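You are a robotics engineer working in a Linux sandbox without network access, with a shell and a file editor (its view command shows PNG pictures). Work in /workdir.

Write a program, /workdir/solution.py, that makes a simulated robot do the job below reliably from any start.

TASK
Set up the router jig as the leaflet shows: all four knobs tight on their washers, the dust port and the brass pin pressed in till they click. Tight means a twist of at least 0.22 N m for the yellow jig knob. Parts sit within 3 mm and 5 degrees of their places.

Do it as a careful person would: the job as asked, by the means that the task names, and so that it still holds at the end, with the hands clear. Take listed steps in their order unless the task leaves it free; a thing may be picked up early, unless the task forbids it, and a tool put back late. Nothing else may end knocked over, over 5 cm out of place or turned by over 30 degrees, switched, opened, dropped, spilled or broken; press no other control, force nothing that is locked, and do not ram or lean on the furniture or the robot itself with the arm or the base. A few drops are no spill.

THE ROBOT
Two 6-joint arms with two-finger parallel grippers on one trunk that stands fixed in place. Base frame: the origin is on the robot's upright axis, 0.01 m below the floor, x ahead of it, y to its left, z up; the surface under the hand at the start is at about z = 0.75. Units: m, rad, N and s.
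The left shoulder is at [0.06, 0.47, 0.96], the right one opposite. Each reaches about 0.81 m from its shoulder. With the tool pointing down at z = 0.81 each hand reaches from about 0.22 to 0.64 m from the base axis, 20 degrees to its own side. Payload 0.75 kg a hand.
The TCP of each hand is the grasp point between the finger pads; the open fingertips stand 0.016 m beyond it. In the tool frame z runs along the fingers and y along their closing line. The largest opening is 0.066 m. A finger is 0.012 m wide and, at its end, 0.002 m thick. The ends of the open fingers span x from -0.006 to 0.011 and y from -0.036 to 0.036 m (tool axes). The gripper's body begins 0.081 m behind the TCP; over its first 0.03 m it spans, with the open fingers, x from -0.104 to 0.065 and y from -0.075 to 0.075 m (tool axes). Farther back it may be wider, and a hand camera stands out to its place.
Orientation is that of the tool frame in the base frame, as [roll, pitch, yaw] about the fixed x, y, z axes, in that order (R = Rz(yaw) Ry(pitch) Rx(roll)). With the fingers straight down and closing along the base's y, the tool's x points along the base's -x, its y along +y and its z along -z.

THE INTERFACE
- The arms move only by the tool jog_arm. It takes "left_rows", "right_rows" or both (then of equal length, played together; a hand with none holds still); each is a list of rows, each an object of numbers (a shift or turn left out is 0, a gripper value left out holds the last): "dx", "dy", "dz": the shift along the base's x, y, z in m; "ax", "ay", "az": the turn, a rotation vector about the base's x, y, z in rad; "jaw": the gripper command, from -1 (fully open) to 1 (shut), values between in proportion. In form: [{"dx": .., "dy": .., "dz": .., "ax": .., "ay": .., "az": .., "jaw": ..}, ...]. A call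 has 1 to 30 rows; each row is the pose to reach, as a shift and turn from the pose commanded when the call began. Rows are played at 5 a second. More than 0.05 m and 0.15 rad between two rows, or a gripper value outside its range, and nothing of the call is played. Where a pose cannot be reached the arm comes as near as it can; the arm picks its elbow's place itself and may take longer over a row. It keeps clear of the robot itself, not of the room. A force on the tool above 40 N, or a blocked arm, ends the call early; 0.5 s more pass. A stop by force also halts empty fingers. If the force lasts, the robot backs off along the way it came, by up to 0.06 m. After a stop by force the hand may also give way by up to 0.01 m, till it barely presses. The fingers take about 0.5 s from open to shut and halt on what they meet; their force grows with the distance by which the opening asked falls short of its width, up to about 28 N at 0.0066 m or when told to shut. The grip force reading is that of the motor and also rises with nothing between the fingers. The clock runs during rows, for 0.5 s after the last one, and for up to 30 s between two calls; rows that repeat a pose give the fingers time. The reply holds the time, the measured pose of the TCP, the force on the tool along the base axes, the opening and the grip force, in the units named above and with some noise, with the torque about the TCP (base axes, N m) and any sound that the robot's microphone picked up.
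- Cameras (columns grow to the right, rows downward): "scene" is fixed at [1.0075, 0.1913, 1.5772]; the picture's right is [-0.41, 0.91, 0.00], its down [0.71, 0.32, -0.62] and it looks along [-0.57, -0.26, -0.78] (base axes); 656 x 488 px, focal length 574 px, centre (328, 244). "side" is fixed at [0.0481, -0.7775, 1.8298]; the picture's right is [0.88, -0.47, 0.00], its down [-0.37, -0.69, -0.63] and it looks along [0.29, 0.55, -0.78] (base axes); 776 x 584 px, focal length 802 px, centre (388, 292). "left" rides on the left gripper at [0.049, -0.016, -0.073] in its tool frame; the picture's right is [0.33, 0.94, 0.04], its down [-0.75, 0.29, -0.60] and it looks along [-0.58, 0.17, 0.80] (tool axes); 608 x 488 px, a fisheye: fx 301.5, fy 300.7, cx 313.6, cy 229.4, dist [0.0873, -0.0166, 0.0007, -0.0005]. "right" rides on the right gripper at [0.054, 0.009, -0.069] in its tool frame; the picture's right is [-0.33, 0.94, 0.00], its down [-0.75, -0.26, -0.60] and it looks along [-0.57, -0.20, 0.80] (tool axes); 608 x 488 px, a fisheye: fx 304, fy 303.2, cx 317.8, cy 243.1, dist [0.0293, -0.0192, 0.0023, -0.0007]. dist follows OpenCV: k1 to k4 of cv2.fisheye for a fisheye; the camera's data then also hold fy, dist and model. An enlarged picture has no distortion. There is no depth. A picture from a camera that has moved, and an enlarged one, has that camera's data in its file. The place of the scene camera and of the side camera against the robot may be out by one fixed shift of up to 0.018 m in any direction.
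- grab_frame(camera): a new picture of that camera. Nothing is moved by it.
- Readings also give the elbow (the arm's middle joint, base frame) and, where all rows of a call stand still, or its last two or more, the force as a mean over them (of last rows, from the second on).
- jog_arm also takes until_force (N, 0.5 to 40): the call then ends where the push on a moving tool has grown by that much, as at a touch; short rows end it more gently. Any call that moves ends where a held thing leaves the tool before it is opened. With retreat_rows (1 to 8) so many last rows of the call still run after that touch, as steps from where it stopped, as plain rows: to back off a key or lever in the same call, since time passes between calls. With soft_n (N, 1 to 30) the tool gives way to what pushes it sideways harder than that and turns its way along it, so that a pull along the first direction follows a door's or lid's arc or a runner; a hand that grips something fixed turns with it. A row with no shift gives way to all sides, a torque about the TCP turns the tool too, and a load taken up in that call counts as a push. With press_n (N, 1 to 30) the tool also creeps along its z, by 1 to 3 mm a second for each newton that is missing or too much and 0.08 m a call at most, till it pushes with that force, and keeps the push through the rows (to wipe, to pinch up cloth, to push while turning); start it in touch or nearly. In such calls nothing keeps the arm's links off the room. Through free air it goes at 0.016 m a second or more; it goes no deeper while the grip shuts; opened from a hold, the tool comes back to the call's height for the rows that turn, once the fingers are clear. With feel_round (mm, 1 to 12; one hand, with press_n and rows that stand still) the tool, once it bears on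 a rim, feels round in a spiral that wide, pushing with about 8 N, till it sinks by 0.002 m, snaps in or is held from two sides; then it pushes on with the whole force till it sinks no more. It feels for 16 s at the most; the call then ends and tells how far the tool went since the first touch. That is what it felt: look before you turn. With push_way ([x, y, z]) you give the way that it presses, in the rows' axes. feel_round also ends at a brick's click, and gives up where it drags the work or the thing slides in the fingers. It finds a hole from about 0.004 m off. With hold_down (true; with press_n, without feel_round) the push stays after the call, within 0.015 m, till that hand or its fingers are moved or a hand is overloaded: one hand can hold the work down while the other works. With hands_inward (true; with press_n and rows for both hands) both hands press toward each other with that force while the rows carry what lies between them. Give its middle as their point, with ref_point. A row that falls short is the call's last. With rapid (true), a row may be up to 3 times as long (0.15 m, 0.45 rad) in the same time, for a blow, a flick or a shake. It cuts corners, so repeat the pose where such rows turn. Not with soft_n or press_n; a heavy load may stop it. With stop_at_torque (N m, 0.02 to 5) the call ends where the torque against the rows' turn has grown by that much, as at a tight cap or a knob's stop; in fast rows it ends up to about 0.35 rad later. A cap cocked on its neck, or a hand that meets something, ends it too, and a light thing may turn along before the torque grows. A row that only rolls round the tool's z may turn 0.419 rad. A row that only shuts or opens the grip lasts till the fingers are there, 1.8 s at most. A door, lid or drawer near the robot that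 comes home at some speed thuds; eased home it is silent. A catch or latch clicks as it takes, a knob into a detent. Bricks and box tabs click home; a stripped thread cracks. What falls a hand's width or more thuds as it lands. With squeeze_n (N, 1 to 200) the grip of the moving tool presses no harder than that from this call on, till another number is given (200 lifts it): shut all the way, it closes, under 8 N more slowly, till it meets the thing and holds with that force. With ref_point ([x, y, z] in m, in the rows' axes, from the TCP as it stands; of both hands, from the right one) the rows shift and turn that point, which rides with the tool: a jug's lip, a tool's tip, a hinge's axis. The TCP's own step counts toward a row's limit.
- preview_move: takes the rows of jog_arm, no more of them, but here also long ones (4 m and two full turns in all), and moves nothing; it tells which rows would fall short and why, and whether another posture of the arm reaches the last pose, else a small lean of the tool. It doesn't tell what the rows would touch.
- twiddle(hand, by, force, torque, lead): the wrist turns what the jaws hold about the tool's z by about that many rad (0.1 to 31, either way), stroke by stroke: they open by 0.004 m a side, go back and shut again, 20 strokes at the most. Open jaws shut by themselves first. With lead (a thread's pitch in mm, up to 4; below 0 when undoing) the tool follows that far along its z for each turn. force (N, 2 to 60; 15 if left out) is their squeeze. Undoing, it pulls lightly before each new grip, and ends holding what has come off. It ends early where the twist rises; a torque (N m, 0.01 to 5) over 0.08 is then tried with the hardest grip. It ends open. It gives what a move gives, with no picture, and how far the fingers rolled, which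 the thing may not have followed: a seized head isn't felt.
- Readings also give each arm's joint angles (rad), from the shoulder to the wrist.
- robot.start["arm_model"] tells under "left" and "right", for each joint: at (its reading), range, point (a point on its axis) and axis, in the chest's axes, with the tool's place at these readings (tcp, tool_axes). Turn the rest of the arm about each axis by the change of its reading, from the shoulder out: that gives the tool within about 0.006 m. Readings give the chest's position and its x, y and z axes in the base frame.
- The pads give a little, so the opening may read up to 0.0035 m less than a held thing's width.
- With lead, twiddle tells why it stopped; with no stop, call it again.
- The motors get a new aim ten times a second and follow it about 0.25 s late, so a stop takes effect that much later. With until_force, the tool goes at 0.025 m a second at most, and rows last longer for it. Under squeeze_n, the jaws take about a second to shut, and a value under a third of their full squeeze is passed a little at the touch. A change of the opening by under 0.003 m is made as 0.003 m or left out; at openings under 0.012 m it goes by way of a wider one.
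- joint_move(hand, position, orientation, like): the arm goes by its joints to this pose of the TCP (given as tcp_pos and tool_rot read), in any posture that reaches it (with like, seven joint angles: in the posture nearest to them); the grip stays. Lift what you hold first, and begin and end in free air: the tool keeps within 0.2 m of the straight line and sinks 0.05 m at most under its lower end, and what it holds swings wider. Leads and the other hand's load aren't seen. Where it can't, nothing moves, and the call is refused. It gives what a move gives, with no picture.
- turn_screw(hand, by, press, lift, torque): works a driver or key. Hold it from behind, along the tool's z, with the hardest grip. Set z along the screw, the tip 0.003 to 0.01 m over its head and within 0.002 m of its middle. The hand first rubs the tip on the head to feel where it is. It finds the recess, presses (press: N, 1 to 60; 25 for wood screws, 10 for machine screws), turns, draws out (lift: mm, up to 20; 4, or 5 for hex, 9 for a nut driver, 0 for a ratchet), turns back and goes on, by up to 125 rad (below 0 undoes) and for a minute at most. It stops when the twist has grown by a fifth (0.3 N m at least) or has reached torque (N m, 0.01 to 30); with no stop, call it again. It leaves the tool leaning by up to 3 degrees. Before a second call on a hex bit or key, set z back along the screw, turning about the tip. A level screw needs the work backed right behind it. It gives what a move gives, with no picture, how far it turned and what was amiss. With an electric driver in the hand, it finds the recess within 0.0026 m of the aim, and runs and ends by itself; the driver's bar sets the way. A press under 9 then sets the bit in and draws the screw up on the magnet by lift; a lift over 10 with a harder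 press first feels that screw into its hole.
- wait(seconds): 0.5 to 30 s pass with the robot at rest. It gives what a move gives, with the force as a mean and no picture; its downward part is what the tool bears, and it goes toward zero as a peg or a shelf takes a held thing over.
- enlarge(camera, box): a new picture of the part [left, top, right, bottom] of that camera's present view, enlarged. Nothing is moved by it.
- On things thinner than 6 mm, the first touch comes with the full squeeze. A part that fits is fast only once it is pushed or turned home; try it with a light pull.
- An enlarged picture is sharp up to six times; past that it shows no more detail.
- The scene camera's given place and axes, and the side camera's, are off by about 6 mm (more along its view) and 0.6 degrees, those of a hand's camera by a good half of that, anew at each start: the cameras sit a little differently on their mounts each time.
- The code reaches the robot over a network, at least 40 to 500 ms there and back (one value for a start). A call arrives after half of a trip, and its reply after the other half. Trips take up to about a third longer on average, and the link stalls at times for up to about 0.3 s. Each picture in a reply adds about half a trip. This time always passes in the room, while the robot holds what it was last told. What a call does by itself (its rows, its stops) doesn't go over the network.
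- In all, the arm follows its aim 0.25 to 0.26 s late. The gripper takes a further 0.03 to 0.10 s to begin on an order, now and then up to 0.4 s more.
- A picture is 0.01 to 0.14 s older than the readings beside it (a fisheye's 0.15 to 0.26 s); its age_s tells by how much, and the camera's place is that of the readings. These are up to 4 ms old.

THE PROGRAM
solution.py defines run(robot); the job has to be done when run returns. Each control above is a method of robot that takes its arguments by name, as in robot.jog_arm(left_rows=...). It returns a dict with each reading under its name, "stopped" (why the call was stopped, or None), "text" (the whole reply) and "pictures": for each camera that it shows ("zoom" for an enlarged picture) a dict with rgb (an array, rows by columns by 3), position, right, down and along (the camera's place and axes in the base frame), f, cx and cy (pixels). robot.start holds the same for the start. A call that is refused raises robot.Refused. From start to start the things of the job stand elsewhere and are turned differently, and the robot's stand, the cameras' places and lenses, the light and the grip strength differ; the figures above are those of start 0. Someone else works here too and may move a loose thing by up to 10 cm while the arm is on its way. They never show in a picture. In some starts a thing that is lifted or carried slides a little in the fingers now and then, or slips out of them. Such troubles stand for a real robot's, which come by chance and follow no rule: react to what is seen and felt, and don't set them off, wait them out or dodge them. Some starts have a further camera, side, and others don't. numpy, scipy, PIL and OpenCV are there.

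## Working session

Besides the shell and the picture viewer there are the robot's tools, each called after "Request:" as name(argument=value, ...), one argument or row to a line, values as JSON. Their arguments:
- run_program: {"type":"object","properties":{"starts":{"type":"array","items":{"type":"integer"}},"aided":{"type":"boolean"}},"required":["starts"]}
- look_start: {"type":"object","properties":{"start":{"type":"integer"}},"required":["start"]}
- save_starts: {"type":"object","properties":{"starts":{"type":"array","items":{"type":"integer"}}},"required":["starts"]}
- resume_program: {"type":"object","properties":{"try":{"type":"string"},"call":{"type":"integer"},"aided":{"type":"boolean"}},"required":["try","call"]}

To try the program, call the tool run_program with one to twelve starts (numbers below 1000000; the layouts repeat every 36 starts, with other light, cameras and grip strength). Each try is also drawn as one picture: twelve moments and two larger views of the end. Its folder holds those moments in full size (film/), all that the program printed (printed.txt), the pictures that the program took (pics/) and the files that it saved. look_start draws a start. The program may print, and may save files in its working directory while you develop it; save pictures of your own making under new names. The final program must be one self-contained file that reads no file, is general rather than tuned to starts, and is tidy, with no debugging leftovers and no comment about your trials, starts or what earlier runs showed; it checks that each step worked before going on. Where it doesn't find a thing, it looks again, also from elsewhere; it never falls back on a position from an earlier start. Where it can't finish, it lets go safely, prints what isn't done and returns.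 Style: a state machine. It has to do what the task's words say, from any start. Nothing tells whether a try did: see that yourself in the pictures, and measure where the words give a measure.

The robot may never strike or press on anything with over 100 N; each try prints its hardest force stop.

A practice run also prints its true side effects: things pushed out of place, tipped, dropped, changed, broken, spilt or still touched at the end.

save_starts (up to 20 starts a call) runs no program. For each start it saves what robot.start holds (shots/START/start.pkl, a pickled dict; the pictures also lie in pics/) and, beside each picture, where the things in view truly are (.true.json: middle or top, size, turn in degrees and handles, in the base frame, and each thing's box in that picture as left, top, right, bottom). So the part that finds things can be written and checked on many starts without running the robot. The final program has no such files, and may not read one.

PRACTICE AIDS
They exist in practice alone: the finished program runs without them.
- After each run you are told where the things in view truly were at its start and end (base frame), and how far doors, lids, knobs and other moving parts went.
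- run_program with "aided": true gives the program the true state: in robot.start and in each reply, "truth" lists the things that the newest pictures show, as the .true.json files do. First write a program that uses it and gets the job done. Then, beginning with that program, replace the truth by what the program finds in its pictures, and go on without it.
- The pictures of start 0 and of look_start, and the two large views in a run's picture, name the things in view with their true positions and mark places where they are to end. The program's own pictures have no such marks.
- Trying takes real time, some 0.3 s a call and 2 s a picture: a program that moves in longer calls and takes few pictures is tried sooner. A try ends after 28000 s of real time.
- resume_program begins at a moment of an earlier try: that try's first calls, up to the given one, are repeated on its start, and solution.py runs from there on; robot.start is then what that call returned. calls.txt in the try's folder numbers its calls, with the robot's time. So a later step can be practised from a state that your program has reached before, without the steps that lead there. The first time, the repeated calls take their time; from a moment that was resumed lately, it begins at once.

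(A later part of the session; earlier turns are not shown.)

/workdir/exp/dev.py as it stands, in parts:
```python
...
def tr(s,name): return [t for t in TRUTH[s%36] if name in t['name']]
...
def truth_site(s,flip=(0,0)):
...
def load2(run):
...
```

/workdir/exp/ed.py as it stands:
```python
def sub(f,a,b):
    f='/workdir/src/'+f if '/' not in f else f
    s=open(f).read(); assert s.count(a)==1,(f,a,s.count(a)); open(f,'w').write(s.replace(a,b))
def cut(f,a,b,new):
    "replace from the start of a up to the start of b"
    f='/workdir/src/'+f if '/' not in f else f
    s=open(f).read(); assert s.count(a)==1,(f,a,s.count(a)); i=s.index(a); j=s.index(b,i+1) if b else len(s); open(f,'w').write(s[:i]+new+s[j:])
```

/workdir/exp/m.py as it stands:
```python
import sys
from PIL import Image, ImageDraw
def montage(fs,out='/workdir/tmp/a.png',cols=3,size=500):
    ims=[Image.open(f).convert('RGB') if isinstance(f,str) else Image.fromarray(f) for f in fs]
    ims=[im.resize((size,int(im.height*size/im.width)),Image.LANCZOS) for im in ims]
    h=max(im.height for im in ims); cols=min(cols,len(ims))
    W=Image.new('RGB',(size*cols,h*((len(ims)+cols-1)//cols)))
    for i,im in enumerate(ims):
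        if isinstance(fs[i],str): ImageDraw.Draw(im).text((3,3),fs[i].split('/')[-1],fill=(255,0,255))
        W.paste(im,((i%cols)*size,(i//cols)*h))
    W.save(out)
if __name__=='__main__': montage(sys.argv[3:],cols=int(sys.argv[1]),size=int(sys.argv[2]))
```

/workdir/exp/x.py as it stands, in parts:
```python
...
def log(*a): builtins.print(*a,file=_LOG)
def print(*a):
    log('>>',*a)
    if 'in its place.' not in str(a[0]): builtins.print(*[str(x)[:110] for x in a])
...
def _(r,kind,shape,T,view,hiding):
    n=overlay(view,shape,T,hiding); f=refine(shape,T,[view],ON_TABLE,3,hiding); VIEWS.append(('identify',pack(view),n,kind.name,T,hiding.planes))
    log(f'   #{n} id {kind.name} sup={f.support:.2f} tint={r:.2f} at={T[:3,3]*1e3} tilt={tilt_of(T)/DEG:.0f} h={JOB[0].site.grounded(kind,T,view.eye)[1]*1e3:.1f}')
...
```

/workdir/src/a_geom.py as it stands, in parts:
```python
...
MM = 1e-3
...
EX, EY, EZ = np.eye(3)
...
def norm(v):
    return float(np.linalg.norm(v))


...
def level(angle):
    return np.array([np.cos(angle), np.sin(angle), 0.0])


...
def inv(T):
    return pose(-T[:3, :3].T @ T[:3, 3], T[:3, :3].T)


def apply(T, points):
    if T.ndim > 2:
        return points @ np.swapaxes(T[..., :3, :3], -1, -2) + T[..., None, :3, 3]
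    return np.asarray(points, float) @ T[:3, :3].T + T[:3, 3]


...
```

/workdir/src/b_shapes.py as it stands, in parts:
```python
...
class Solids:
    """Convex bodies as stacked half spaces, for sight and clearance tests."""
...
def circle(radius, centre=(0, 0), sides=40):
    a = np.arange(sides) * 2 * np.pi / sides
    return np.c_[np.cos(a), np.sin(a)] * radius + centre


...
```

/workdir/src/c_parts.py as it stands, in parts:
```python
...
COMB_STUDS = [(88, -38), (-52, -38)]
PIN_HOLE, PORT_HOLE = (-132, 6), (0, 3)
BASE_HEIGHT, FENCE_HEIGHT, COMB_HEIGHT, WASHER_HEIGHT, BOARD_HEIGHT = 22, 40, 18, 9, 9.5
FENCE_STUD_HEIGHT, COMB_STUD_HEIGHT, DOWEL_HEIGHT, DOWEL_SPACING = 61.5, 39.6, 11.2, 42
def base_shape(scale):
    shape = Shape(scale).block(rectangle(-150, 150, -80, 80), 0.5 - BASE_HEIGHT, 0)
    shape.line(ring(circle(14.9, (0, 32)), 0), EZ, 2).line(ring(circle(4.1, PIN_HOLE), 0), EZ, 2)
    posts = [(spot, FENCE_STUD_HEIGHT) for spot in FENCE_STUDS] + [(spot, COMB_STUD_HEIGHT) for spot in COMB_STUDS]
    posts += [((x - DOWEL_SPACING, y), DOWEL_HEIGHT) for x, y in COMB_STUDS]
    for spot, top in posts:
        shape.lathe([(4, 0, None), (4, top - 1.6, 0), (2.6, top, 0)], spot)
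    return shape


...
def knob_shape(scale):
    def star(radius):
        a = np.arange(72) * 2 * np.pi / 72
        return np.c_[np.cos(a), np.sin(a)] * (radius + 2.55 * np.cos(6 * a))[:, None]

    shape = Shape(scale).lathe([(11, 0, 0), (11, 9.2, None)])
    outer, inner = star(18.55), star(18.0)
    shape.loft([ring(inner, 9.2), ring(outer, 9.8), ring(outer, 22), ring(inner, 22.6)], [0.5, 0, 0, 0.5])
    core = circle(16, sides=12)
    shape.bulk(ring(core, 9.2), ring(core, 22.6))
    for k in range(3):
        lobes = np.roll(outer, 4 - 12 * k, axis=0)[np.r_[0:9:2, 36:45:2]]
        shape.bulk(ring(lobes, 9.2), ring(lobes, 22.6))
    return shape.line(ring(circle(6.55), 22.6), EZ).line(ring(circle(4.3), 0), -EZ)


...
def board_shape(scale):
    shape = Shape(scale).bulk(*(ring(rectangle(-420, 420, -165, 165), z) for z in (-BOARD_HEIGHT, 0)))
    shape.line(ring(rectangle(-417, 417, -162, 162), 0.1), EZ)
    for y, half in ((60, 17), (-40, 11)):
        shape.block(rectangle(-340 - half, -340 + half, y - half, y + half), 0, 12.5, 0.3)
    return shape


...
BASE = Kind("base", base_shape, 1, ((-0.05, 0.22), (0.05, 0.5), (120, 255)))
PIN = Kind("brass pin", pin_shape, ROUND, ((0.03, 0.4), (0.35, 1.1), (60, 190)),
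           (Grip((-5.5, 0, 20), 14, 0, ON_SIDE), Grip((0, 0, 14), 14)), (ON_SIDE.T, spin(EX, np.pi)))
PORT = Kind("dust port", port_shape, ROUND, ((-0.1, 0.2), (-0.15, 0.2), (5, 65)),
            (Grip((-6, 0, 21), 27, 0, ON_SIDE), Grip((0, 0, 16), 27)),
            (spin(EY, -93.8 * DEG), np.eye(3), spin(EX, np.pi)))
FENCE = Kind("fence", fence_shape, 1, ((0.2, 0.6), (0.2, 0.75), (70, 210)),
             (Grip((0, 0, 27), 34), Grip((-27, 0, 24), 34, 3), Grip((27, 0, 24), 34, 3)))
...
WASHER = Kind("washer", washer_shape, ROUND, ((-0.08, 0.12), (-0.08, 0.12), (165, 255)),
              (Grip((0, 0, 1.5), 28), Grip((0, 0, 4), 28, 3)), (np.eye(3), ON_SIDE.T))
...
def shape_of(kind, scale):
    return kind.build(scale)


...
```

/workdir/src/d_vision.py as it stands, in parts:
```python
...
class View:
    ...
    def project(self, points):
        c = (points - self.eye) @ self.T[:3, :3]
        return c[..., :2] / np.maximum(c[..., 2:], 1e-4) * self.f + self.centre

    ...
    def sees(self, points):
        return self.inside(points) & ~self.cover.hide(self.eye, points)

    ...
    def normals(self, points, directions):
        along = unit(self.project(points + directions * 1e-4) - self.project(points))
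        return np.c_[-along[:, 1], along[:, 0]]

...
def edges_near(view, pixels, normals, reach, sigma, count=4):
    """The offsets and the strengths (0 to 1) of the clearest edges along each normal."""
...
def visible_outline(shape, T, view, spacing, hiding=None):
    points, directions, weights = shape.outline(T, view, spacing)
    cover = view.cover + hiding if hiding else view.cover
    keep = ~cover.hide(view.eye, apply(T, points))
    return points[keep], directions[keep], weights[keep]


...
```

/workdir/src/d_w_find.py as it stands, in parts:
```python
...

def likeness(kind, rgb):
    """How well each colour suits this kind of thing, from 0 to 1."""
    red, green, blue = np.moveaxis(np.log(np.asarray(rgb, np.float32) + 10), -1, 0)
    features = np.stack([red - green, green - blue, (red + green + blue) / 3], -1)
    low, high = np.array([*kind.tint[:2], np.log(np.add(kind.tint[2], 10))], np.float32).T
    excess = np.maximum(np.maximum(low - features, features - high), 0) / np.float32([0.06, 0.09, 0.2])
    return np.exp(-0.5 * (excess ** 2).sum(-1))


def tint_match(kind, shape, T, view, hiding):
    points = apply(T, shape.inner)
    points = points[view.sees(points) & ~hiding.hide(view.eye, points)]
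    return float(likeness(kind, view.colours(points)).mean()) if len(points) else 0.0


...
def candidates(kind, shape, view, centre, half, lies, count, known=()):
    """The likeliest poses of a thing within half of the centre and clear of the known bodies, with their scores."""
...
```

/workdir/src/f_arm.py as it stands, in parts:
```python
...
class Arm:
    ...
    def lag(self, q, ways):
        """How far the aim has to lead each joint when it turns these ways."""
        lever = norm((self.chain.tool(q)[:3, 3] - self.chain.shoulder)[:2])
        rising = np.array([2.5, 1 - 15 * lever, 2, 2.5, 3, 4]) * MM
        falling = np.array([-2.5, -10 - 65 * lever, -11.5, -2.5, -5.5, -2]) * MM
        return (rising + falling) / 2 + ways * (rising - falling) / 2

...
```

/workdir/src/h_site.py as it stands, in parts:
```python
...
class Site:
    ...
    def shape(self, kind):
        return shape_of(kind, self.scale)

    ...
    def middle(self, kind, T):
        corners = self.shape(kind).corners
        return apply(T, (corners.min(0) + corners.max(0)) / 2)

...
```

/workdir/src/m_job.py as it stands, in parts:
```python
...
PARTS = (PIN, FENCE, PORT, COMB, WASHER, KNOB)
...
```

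```bash
cd /workdir
python3 - <<'EOF'
exec(open('/workdir/exp/dev.py').read())
S=[tr(s,'board')[0]['size'][0]/.84 for s in range(36)]
print('scales',S[3],S[9],S[11])
for n in ['board','base','fence','comb','washer','knob','pin','port']:
    r=np.array([[(t['foot_top_z'][0]-tr(s,'base')[0]['foot_top_z'][0])/S[s],(t['foot_top_z'][1]-tr(s,'base')[0]['foot_top_z'][0])/S[s],*(np.array(t['size'])/S[s])] for s in range(36) for t in tr(s,n)])*1e3
    m=np.median(r,0); r=r[(np.abs(r-m)<2).all(1)]
    print(n,len(r),r.mean(0))
print([tr(s,'base')[0]['foot_top_z'] for s in (3,9,11)])
out=[]
for s in range(36):
    site=truth_site(s)
    for p in site.loose:
        c=apply(inv(site.board),site.middle(p.kind,p.T)); sg=np.sign(site.board[0,1])
        ex,ey=abs(c[0])-.42*site.scale,abs(c[1])-.165*site.scale
        if max(ex,ey)>0.0: out.append((s,p.kind.name[-4:],round(ex*1e3) if ex>0 else 0,round(ey*1e3*np.sign(c[1]*sg)) if ey>0 else 0))
print(out)
EOF
grep -v "cand \|-> " runs/010_start11/log.txt | sed 's/\["\(left\|right\) joints allow[^]]*\]",\? \?/[/' | cut -c1-190 | head -120
```

```text
scales 0.9488095238095239 0.9833333333333333 0.9511904761904763
board 36 [ -9.98  11.98 840.   330.17  21.96]
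base 36 [  0.    85.98 300.11 160.05  86.07]
fence 34 [  0.03  40.11 289.98  34.    40.05]
comb 62 [ 0.03 18.06 86.08 54.04 18.01]
washer 101 [ 0.04  8.97 28.01 28.01  9.11]
knob 118 [ 0.03 22.97 42.01 36.39 23.  ]
pin 25 [-0.13 14.2  14.04 14.04 43.03]
port 21 [-1.98 32.04 30.96 30.96 44.09]
[[0.749, 0.83], [0.746, 0.831], [0.755, 0.836]]
[(0, 'sher', 0, -13), (0, 'sher', 0, 43), (0, 'knob', 0, 33), (1, ' pin', 0, -16), (1, 'sher', 0, -9), (1, 'knob', 0, 83), (1, 'knob', 0, 23), (2, ' pin', 0, -27), (2, 'port', 26, 0), (2, 'comb', 0, 43), (2, 'sher', 0, -23), (2, 'knob', 0, 24), (3, 'sher', 0, 26), (3, 'sher', 0, -21), (4, 'ence', 0, -27), (4, 'comb', 30, 0), (4, 'sher', 0, -3), (5, 'sher', 0, -32), (5, 'knob', 0, 23), (5, 'knob', 0, -11), (6, 'comb', 12, 0), (6, 'sher', 0, -26), (6, 'knob', 0, -24), (7, 'sher', 0, 27), (7, 'sher', 0, -8), (8, 'comb', 0, 21), (8, 'comb', 59, 0), (8, 'sher', 0, -17), (8, 'sher', 0, -14), (8, 'knob', 0, 13), (9, 'knob', 0, 17), (10, ' pin', 0, 21), (10, 'sher', 0, -12), (10, 'knob', 0, 31), (11, 'sher', 0, -15), (12, ' pin', 22, 0), (12, 'sher', 0, 32), (12, 'knob', 0, -23), (13, 'sher', 0, 35), (13, 'sher', 0, 8), (13, 'knob', 0, 15), (15, 'sher', 0, 44), (15, 'sher', 0, 30), (16, 'knob', 0, 26), (17, 'comb', 20, 0), (17, 'sher', 0, -19), (17, 'knob', 0, -28), (17, 'knob', 0, 32), (18, 'sher', 0, 18), (18, 'sher', 0, 57), (19, 'sher', 0, -3), (19, 'sher', 0, 12), (20, 'sher', 0, -13), (21, 'port', 19, 0), (21, 'ence', 0, -24), (21, 'knob', 0, 36), (22, ' pin', 0, 24), (22, 'port', 16, 0), (22, 'sher', 0, -30), (22, 'knob', 0, 24), (23, 'port', 25, 0), (23, 'sher', 0, 17), (23, 'knob', 0, -27), (23, 'knob', 0, 16), (24, 'sher', 0, -25), (25, 'comb', 27, 0), (25, 'sher', 0, -20), (25, 'sher', 0, -39), (26, 'comb', 0, 0), (26, 'sher', 0, 32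), (27, 'knob', 0, -18), (28, 'port', 0, 26), (28, 'sher', 0, -17), (29, 'port', 0, 44), (29, 'comb', 28, 0), (29, 'sher', 0, -16), (29, 'knob', 0, -23), (30, 'sher', 0, 38), (30, 'sher', 0, 36), (30, 'knob', 0, -30), (31, 'sher', 0, -28), (31, 'sher', 0, -30), (31, 'knob', 0, 26), (31, 'knob', 0, 25), (32, 'comb', 34, 0), (32, 'sher', 0, 34), (32, 'sher', 0, -16), (32, 'knob', 0, -21), (33, 'sher', 0, -4), (34, 'sher', 0, 32), (34, 'knob', 0, 22), (35, 'comb', 69, 0), (35, 'sher', 0, 35)]
CALIBRATE  call=0 real=0 cpu=0
cal 0.9502820929971568 [501.2 -12.  778.4] -86.42845437785473 [10, 10] 2 [ 37.4   2.4   1.8 -92.4 -33.3  16.1   0.3  -2.1  -3.6   9.2  -3.   -5. ] [ -1.1   4.1  -9.9 -11.7  18.4 -32.5   2.7 
board 0.74 [442.   -3.4 757. ] -91.15222578929166
SEARCH  call=78 real=147 cpu=13
   #1 id washer sup=0.97 tint=0.89 at=[ 511.2 -365.5  755.4] tilt=1 h=-2.0
   #2 id washer sup=0.97 tint=0.91 at=[ 582.8 -304.7  754.3] tilt=1 h=-3.1
   #3 id knob sup=0.82 tint=0.86 at=[ 289.6 -377.   752.4] tilt=1 h=-4.8
   #4 id washer sup=0.96 tint=0.90 at=[ 290.7 -299.6  754. ] tilt=1 h=-3.3
   #5 id fence sup=0.95 tint=0.83 at=[352.5   0.9 754.2] tilt=1 h=-3.9
   #6 id knob sup=0.77 tint=0.35 at=[ 461.4 -239.2  753. ] tilt=0 h=-4.2
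   #7 id knob sup=0.78 tint=0.34 at=[ 548.1 -207.6  753.4] tilt=1 h=-4.0
   #8 id brass pin sup=0.62 tint=0.89 at=[693.1 -54.1 764.3] tilt=93 h=8.5
   #9 id knob sup=0.80 tint=0.86 at=[ 462.6 -241.1  752.8] tilt=2 h=-4.6
   #10 id comb sup=0.87 tint=0.78 at=[368.4 248.1 752.9] tilt=1 h=-4.6
   #11 id knob sup=0.79 tint=0.78 at=[291.2 -54.  751.8] tilt=1 h=-5.6
   #12 id washer sup=0.84 tint=0.94 at=[272.5 102.8 744.1] tilt=2 h=-4.3
   #13 id comb sup=0.85 tint=0.85 at=[401.8 372.1 751.4] tilt=0 h=-5.9
   #14 id knob sup=0.75 tint=0.11 at=[ 549.6 -206.8  753.9] tilt=2 h=-3.6
   #15 id knob sup=0.81 tint=0.99 at=[ 551.  -208.   755.5] tilt=0 h=-1.7
   #16 id dust port sup=0.64 tint=0.67 at=[535.4 -19.6 774.3] tilt=0 h=-4.2
CHOOSE  call=141 real=277 cpu=44
    mover from [501.2 -12.  -86.4] [((-52, -38), [469.0, 1.0, -82.0])] []
PULL brass pin call=141 real=278 cpu=45
   #17 jig sup=0.83 n=217 d=[-0.3  1.9 -1.1] [-2. -1. -1.]
    trim [-0.4  0.2  0.1] [ 2.  2. -3.] call 149
    jog150  q6=0.10 w=7.2 g=32.5 F [-6.4, 6.6, 6.4] M [-0.23, -0.12, 0.06] []
   #18 jig sup=0.74 n=353 d=[ 4.2 -2.4 -0.8] [-1.  1. 27.]
    base now [474.1   2.4 -80.2]
CHOOSE brass pin call=158 real=305 cpu=46
    plan brass pin seat NONE
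    mover from [474.1   2.4 -80.2] [((88, -38), [430.0, 33.0, -102.0])] ['fence']
    plan fence park right 0.7 at [353.8  -1.9 758.2] lean 5 open 43
TAKE brass pin call=158 real=306 cpu=47
   #19 fence sup=0.98 n=427 d=[-1.6 -0.1 -5.2] [-7. -3.  0.]
    trim [ 0.7 -0.3  1. ] [2. 0. 4.] call 170
    jog171  q6=-0.66 w=31.8 g=33.1 F [1.3, 2.1, 0.6] M [-0.02, 0.17, 0.09] []
   #20 fence sup=0.96 n=402 d=[0.9 0.8 0.7] [ 2.  4. -1.]
CARRY brass pin call=173 real=323 cpu=48
    dest False [ 366.2 -229.9  757.1] lean 5 cam -0.1
   #21 fence sup=0.95 n=397 d=[-0.   0.  -0.1] [ 1. -1. -0.]
CHOOSE brass pin call=180 real=337 cpu=48
    plan brass pin seat NONE
    mover from [474.1   2.4 -80.2] [((88, -38), [430.0, 33.0, -102.0])] []
PULL brass pin call=180 real=338 cpu=49
   #22 jig sup=0.94 n=250 d=[ 1.3 -2.4 -0.7] [ 2. -1.  0.]
    trim [0.8 0.1 0.5] [ 5. -3.  1.] call 186
    jog187  q6=-0.19 w=7.2 g=32.6 F [1.1, 0.8, 6.2] M [-0.1, 0.2, 0.02] []
   #23 jig sup=0.90 n=263 d=[-0.9  2.2  0.9] [-1.  0. 10.]
    base now [ 426.5   35.  -101.4]
CHOOSE brass pin call=201 real=367 cpu=50
    plan brass pin seat NONE
    mover from [ 426.5   35.  -101.4] [] []
>> Setback in CHOOSE: there is no way to bring the brass pin to its place
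RECOVER brass pin call=201 real=369 cpu=51
   #24 jig sup=0.91 n=258 d=[-0.7 -0.1  0.4] [-2.  0.  2.]
SEARCH brass pin call=205 real=373 cpu=51
   #25 id brass pin sup=0.63 tint=0.89 at=[690.5 -75.8 765.2] tilt=89 h=10.8
CHOOSE brass pin call=214 real=390 cpu=54
    plan brass pin seat NONE
    mover from [ 425.8   35.  -101.3] [] []
>> Setback in CHOOSE: there is no way to bring the brass pin to its place
RECOVER brass pin call=214 real=392 cpu=55
   #26 jig sup=0.90 n=264 d=[-0.4 -0.1  0.5] [-1.  0. -2.]
SEARCH brass pin call=220 real=401 cpu=55
   #27 id brass pin sup=0.62 tint=0.35 at=[666.7 -19.5 776.6] tilt=89 h=22.4
   #28 id brass pin sup=0.61 tint=0.81 at=[ 883.7 -233.5  769. ] tilt=87 h=15.0
   #29 id brass pin sup=0.66 tint=0.88 at=[698.8 -33.6 758.6] tilt=91 h=4.0
CHOOSE brass pin call=287 real=523 cpu=73
    plan brass pin seat NONE
    mover from [ 425.5   34.9 -101.5] [] []
>> Setback in CHOOSE: there is no way to bring the brass pin to its place
RECOVER brass pin call=287 real=524 cpu=74
   #30 jig sup=0.89 n=263 d=[-0.2  0.   0.8] [-1.  0. -1.]
SEARCH brass pin call=293 real=535 cpu=75
   #31 id brass pin sup=0.63 tint=0.91 at=[694.2 -73.  760.6] tilt=87 h=6.5
CHOOSE brass pin call=304 real=554 cpu=78
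    plan brass pin seat NONE
    mover from [ 425.3   35.  -101.5] [] []
>> Setback in CHOOSE: there is no way to bring the brass pin to its place
RECOVER brass pin call=304 real=555 cpu=79
   #32 jig sup=0.90 n=264 d=[-0.2  0.1  0.3] [-1.  0.  0.]
SEARCH brass pin call=310 real=565 cpu=79
   #33 id brass pin sup=0.63 tint=0.35 at=[665.7 -17.3 773.2] tilt=89 h=19.0
   #34 id brass pin sup=0.64 tint=0.47 at=[664.8 -53.8 761.8] tilt=98 h=3.7
CHOOSE brass pin call=316 real=577 cpu=81
    plan brass pin seat NONE
    mover from [ 425.2   35.1 -101.5] [] []
>> Setback in CHOOSE: there is no way to bring the brass pin to its place
RECOVER brass pin call=316 real=578 cpu=83
   #35 jig sup=0.89 n=264 d=[ 0.8 -0.1  0.7] [-1.  0.  1.]
SEARCH brass pin call=322 real=588 cpu=83
   #36 id brass pin sup=0.86 tint=0.88 at=[314.5 192.3 767.1] tilt=92 h=2.9
CHOOSE brass pin call=358 real=652 cpu=94
    plan brass pin seat left 2.0 at [313.8 195.9 764.3] lean 37 open 24
TAKE brass pin call=358 real=652 cpu=94
   #37 brass pin sup=0.80 n=181 d=[-3.5  1.5 -5.2] [ 29.  54. -13.]
    trim [2.6 0.5 1.1] [ 2. -4. 10.] call 369
    jog370  q6=-2.28 w=11.8 g=32.8 F [1.5, 2.6, 11.2] M [-0.01, -0.25, 0.02] []
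   #38 brass pin sup=0.83 n=59 d=[ 1.8 -1.6 -2.6] [110.  11. -42.]
CARRY brass pin call=372 real=670 cpu=95
    dest True [456.4 156.9 778.4] lean 49 cam 0.8
   #39 brass pin sup=0.74 n=87 d=[ 0.8 -1.   3.6] [-52. -97.  28.]
   #40 jig sup=0.91 n=123 d=[ 1.6  0.9 -0.8] [-0.  0. -0.]
   #41 brass pin sup=0.95 n=29 d=[-0.6 -2.  -1.4] [-69.  46.  23.]
    offset [ 0.4 -1.8 16.4] tilt 80 F [-6.9, 6.5, 1.5]
    trim [-0.6 -0.   0.2] [-1.  1.  2.] call 388
   #42 brass pin sup=0.95 n=30 d=[ 0.4 -0.3 -0.2] [-11.  -9.  -8.]
    offset [ 2.1  1.9 10.1] tilt 29 F [-6.2, 7.5, 8.9]
   #43 brass pin sup=0.95 n=30 d=[ 0.  -0.  -0.1] [-0. -1. -7.]
    offset [-0.7 -1.4 14.8] tilt 8 F [-0.4, 1.9, -6.4]
    trim [-0.  -0.3  0.4] [-3.  5.  1.] call 401
   #44 brass pin sup=0.95 n=29 d=[-0.   0.  -0.5] [ 2.  9. 28.]
    offset [1.3 0.9 9.3] tilt 7 F [-1.7, 0.5, 8.2]
   #45 brass pin sup=0.95 n=30 d=[ 0.1 -0.1  0.1] [-3. -6. 15.]
    offset [ 0.7 -0.2 15.8] tilt 4 F [4.4, -7.5, -5.6]
    trim [-0.1  0.2  1. ] [2. 0. 1.] call 410
   #46 brass pin sup=0.95 n=30 d=[-0.6  0.5  0.4] [17. 18. 18.]
    offset [ 0.7 -0.1 10. ] tilt 18 F [-6.2, 7.2, 7.1]
   #47 brass pin sup=0.94 n=30 d=[-0.6 -0.   0.8] [-4. 12.  9.]
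    offset [ 1.5  2.5 10.1] tilt 2 F [-0.8, -1.7, 11.3]
```

```bash
cd /workdir && python3 exp/m.py 6 270 runs/010_start3/see0{15,31,32,11,33,07}.jpg runs/010_start11/see0{08,16,29,14,06,36,38,41,46}.jpg runs/010_start9/see0{01,05,11}.jpg
```

```text
(no output)
```

View /workdir/tmp/a.png

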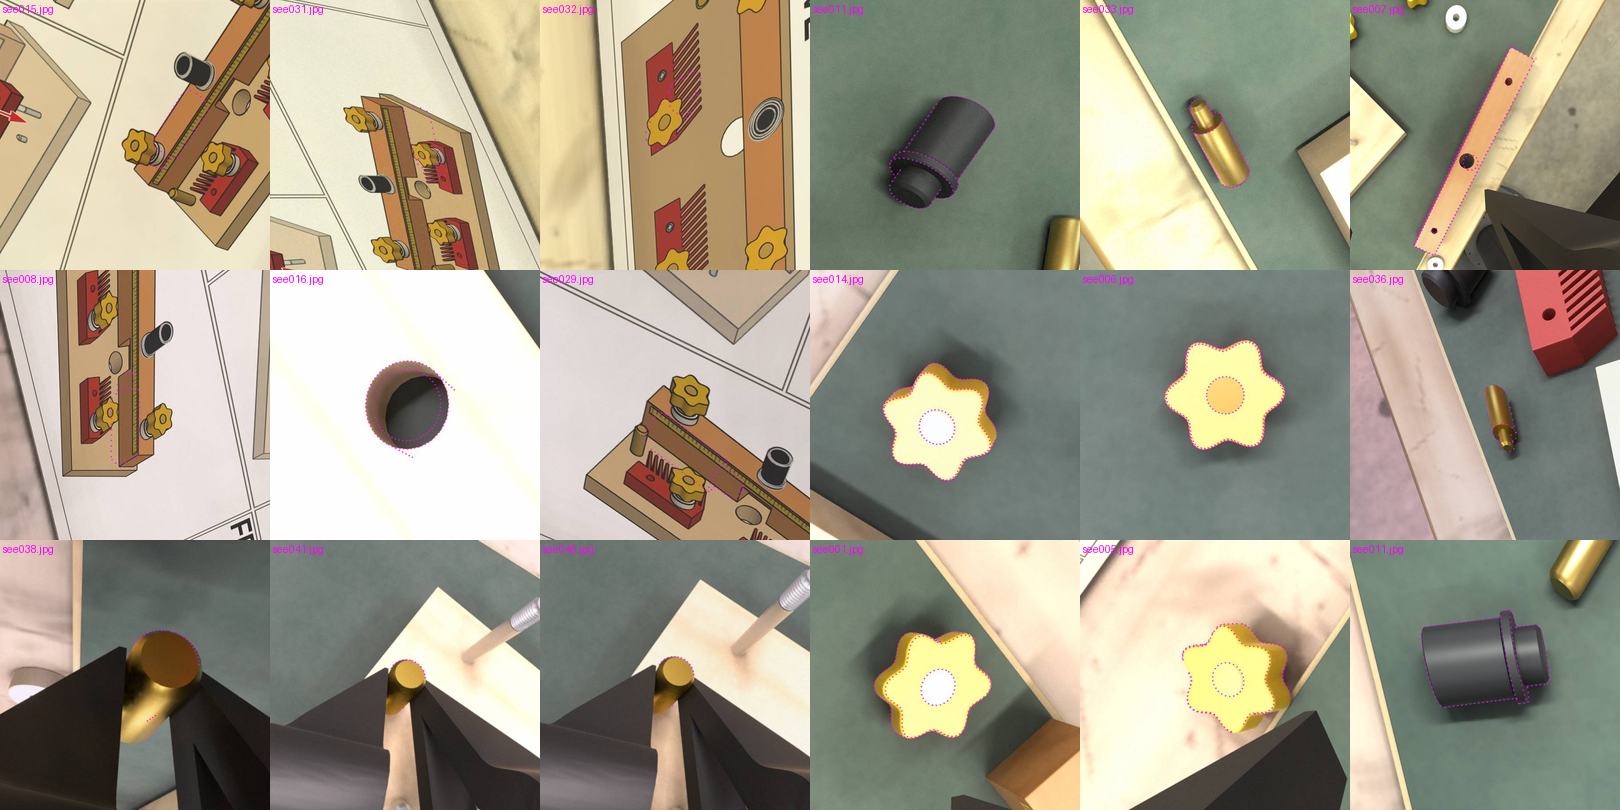

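```bash
cd /workdir && python3 - <<'EOF'
exec(open('/workdir/exp/ed.py').read())
sub('c_parts.py',"= 22, 40, 18, 9, 9.5","= 24, 40, 18, 9, 10")
sub('c_parts.py',"0.5 - BASE_HEIGHT, 0)","2.5 - BASE_HEIGHT, 0)")
sub('c_parts.py',"PIN_HOLE, PORT_HOLE = (-132, 6), (0, 3)","BIT_HOLE, PIN_HOLE, PORT_HOLE = (0, 32), (-132, 6), (0, 3)")
sub('c_parts.py',"circle(14.9, (0, 32))","circle(14.9, BIT_HOLE)")
sub('c_parts.py',"star(18.55), star(18.0)","star(18.45), star(17.9)")
sub('c_parts.py',"0, 12.5, 0.3)","0, 12, 0.3)")
cut('d_w_find.py',"def likeness","def tint_match",'''def likeness(kind, rgb):
    """How well each colour suits this kind of thing, from 0 to 1; overexposed colours look paler than they are."""
    red, green, blue = np.moveaxis(np.log(np.asarray(rgb, np.float32) + 10), -1, 0)
    features = np.stack([red - green, green - blue, (red + green + blue) / 3], -1)
    low, high = np.array([*kind.tint[:2], np.log(np.add(kind.tint[2], 10))], np.float32).T
    low = np.where((np.asarray(rgb) > 245) & [True, True, False], np.minimum(low, low * np.float32([0, 0.5, 1])), low)
    excess = np.maximum(np.maximum(low - features, features - high), 0) / np.float32([0.06, 0.09, 0.2])
    return np.exp(-0.5 * (excess ** 2).sum(-1))


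''')
EOF
cat > tmp/k.py <<'EOF'
exec(open('/workdir/exp/dev.py').read())
KN={k.name:k for k in PARTS}
def measures(shape,T,view,hiding):
    pts,d,w=visible_outline(shape,T,view,4,hiding); W=apply(T,pts); px=view.project(W); n=view.normals(W,d@T[:3,:3].T)
    mm=view.f*MM/norm(W.mean(0)-view.eye)
    def sup(sh):
        off,st=edges_near(view,px+sh,n,3,1.0); return (st*np.exp(-.5*(off/1.5)**2)).max(1)
    s=sup(0); ch=np.mean([np.average(sup(level(a)[:2]*r*mm),weights=w) for a in np.arange(8)*np.pi/4+.3 for r in (2.5,5)])
    c=px-px.mean(0); u=np.linalg.svd(c,full_matrices=False)[0]; q=np.rint(np.arctan2(u[:,1],u[:,0])/np.pi*2)%4
    return np.average(s,weights=w),ch,min(np.average(s[q==k],weights=w[q==k]) for k in np.unique(q))
for run in ['010_start3','010_start9','010_start11']:
    D=load2(run); s=int(run.split('start')[1]); site=truth_site(s); seen=set()
    for v in D['views']:
        if v[0]=='identify':
            k=KN[v[3]]; T=v[4]; view=D['view'](v[1]); sh=shape_of(k,D['scale'])
            true=min(norm(site.middle(k,T)-site.middle(k,p.T)) for p in site.loose if p.kind is k)<.015
            m=measures(sh,T,view,Solids(v[5]))
            if k is not WASHER: print(s,v[2],k.name[-5:],'T' if true else 'F',np.round(m,2),round((m[0]-m[1])/(1-m[1]),2),end=' | ')
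    print()
    for i,v in [(i,v) for i,v in enumerate(D['views']) if v[0]=='scan'][6:16]:
        view=D['view'](v[1])
        for k in (PIN,PORT,FENCE):
            m=[site.middle(k,p.T) for p in site.loose if p.kind is k][0]
            if np.abs(m-v[2]).max()<.19:
                c=candidates(k,site.shape(k),view,v[2]-EZ*2*MM,.19,k.lies[:1],8,[apply(site.base,c) for c in site.shape(BASE).clouds])
                print('  ',i,k.name,'vis',view.sees(m[None])[0],[('*' if norm(site.middle(k,T)-m)<.02 else '')+'%.2f'%sc for sc,T in c])
EOF
python3 tmp/k.py
```

```text
3 1 knob T [0.74 0.07 0.7 ] 0.72 | 3 2 knob T [0.67 0.07 0.6 ] 0.64 | 3 5 knob T [0.7  0.07 0.68] 0.68 | 3 7 fence T [0.6  0.25 0.45] 0.46 | 3 8 knob T [0.79 0.14 0.7 ] 0.75 | 3 10 comb T [0.9  0.17 0.83] 0.88 | 3 11  port T [0.78 0.18 0.64] 0.73 | 3 12 comb T [0.83 0.18 0.74] 0.79 | 3 13 s pin F [0.55 0.23 0.33] 0.42 | 3 14 s pin F [0.58 0.23 0.33] 0.45 | 3 15 s pin F [0.69 0.22 0.37] 0.6 | 3 30 s pin F [0.54 0.21 0.28] 0.42 | 3 31 s pin F [0.63 0.27 0.29] 0.5 | 3 32 s pin F [0.52 0.39 0.4 ] 0.21 | 3 33 s pin T [0.86 0.3  0.83] 0.8 | 
   14 fence vis True ['*0.22', '0.00', '0.00']
   19 brass pin vis True ['*0.45', '0.20', '0.20', '0.15', '0.14', '0.13', '0.12', '0.12']
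   19 dust port vis True ['0.18', '*0.17', '0.16', '0.11', '0.11', '0.10', '0.07', '0.07']
   21 dust port vis True ['*0.29', '0.17', '0.15', '0.11', '0.08', '0.07', '0.05', '0.04']
9 1 knob T [0.76 0.11 0.71] 0.73 | 9 3 knob T [0.74 0.11 0.72] 0.71 | 9 4 knob T [0.66 0.08 0.61] 0.63 | 9 5 knob T [0.65 0.08 0.54] 0.62 | 9 7 knob T [0.7  0.14 0.67] 0.65 | 9 10 s pin F [0.56 0.18 0.37] 0.46 | 9 11  port T [0.81 0.11 0.7 ] 0.79 | 9 12 comb T [0.86 0.18 0.81] 0.82 | 9 13 s pin T [0.86 0.23 0.83] 0.81 | 9 14 comb T [0.77 0.17 0.65] 0.72 | 9 15 fence T [0.72 0.28 0.53] 0.61 | 
   14 fence vis True ['0.23', '0.13', '0.01']
   20 brass pin vis True ['*0.17', '0.17', '0.14', '0.13', '0.13', '0.13', '0.12', '0.11']
   20 dust port vis True ['*0.21', '0.11', '0.10', '0.10', '0.10', '0.10', '0.06', '0.04']
   22 brass pin vis True ['*0.24', '0.01', '0.01', '0.01', '0.01', '0.00', '0.00', '0.00']
   24 brass pin vis True ['*0.23', '0.02', '0.02', '0.01', '0.01', '0.01', '0.01', '0.01']
   24 dust port vis True ['*0.22', '0.13', '0.12', '0.12', '0.12', '0.11', '0.11', '0.11']
   26 brass pin vis True ['*0.26', '*0.21', '0.01', '0.01', '0.01', '0.01', '0.01', '0.01']
11 3 knob T [0.76 0.1  0.73] 0.73 | 11 5 fence T [0.94 0.33 0.87] 0.91 | 11 6 knob T [0.7  0.07 0.66] 0.68 | 11 7 knob T [0.73 0.08 0.68] 0.7 | 11 8 s pin F [0.59 0.29 0.24] 0.42 | 11 9 knob T [0.75 0.07 0.7 ] 0.73 | 11 10 comb T [0.86 0.16 0.8 ] 0.83 | 11 11 knob T [0.76 0.13 0.7 ] 0.72 | 11 13 comb T [0.84 0.17 0.82] 0.8 | 11 14 knob T [0.71 0.08 0.67] 0.69 | 11 15 knob T [0.78 0.13 0.63] 0.75 | 11 16  port F [0.64 0.1  0.44] 0.6 | 11 25 s pin F [0.61 0.3  0.34] 0.44 | 11 27 s pin F [0.62 0.22 0.1 ] 0.51 | 11 28 s pin F [0.6  0.23 0.34] 0.48 | 11 29 s pin F [0.66 0.19 0.33] 0.57 | 11 31 s pin F [0.61 0.29 0.35] 0.45 | 11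 33 s pin F [0.62 0.23 0.1 ] 0.5 | 11 34 s pin F [0.63 0.22 0.49] 0.53 | 11 36 s pin T [0.73 0.24 0.68] 0.64 | 
   12 fence vis True ['*0.21', '0.04']
   17 fence vis True ['*0.29']
   21 brass pin vis True ['*0.22', '0.21', '0.14', '0.14', '0.14', '0.14', '0.13', '0.13']
   21 fence vis True ['*0.33']
   26 brass pin vis True ['*0.30', '0.00', '0.00', '0.00', '0.00', '0.00', '0.00', '0.00']
   26 dust port vis True ['0.22', '0.21', '0.21', '0.20', '0.18', '0.14', '0.13', '*0.12']
```

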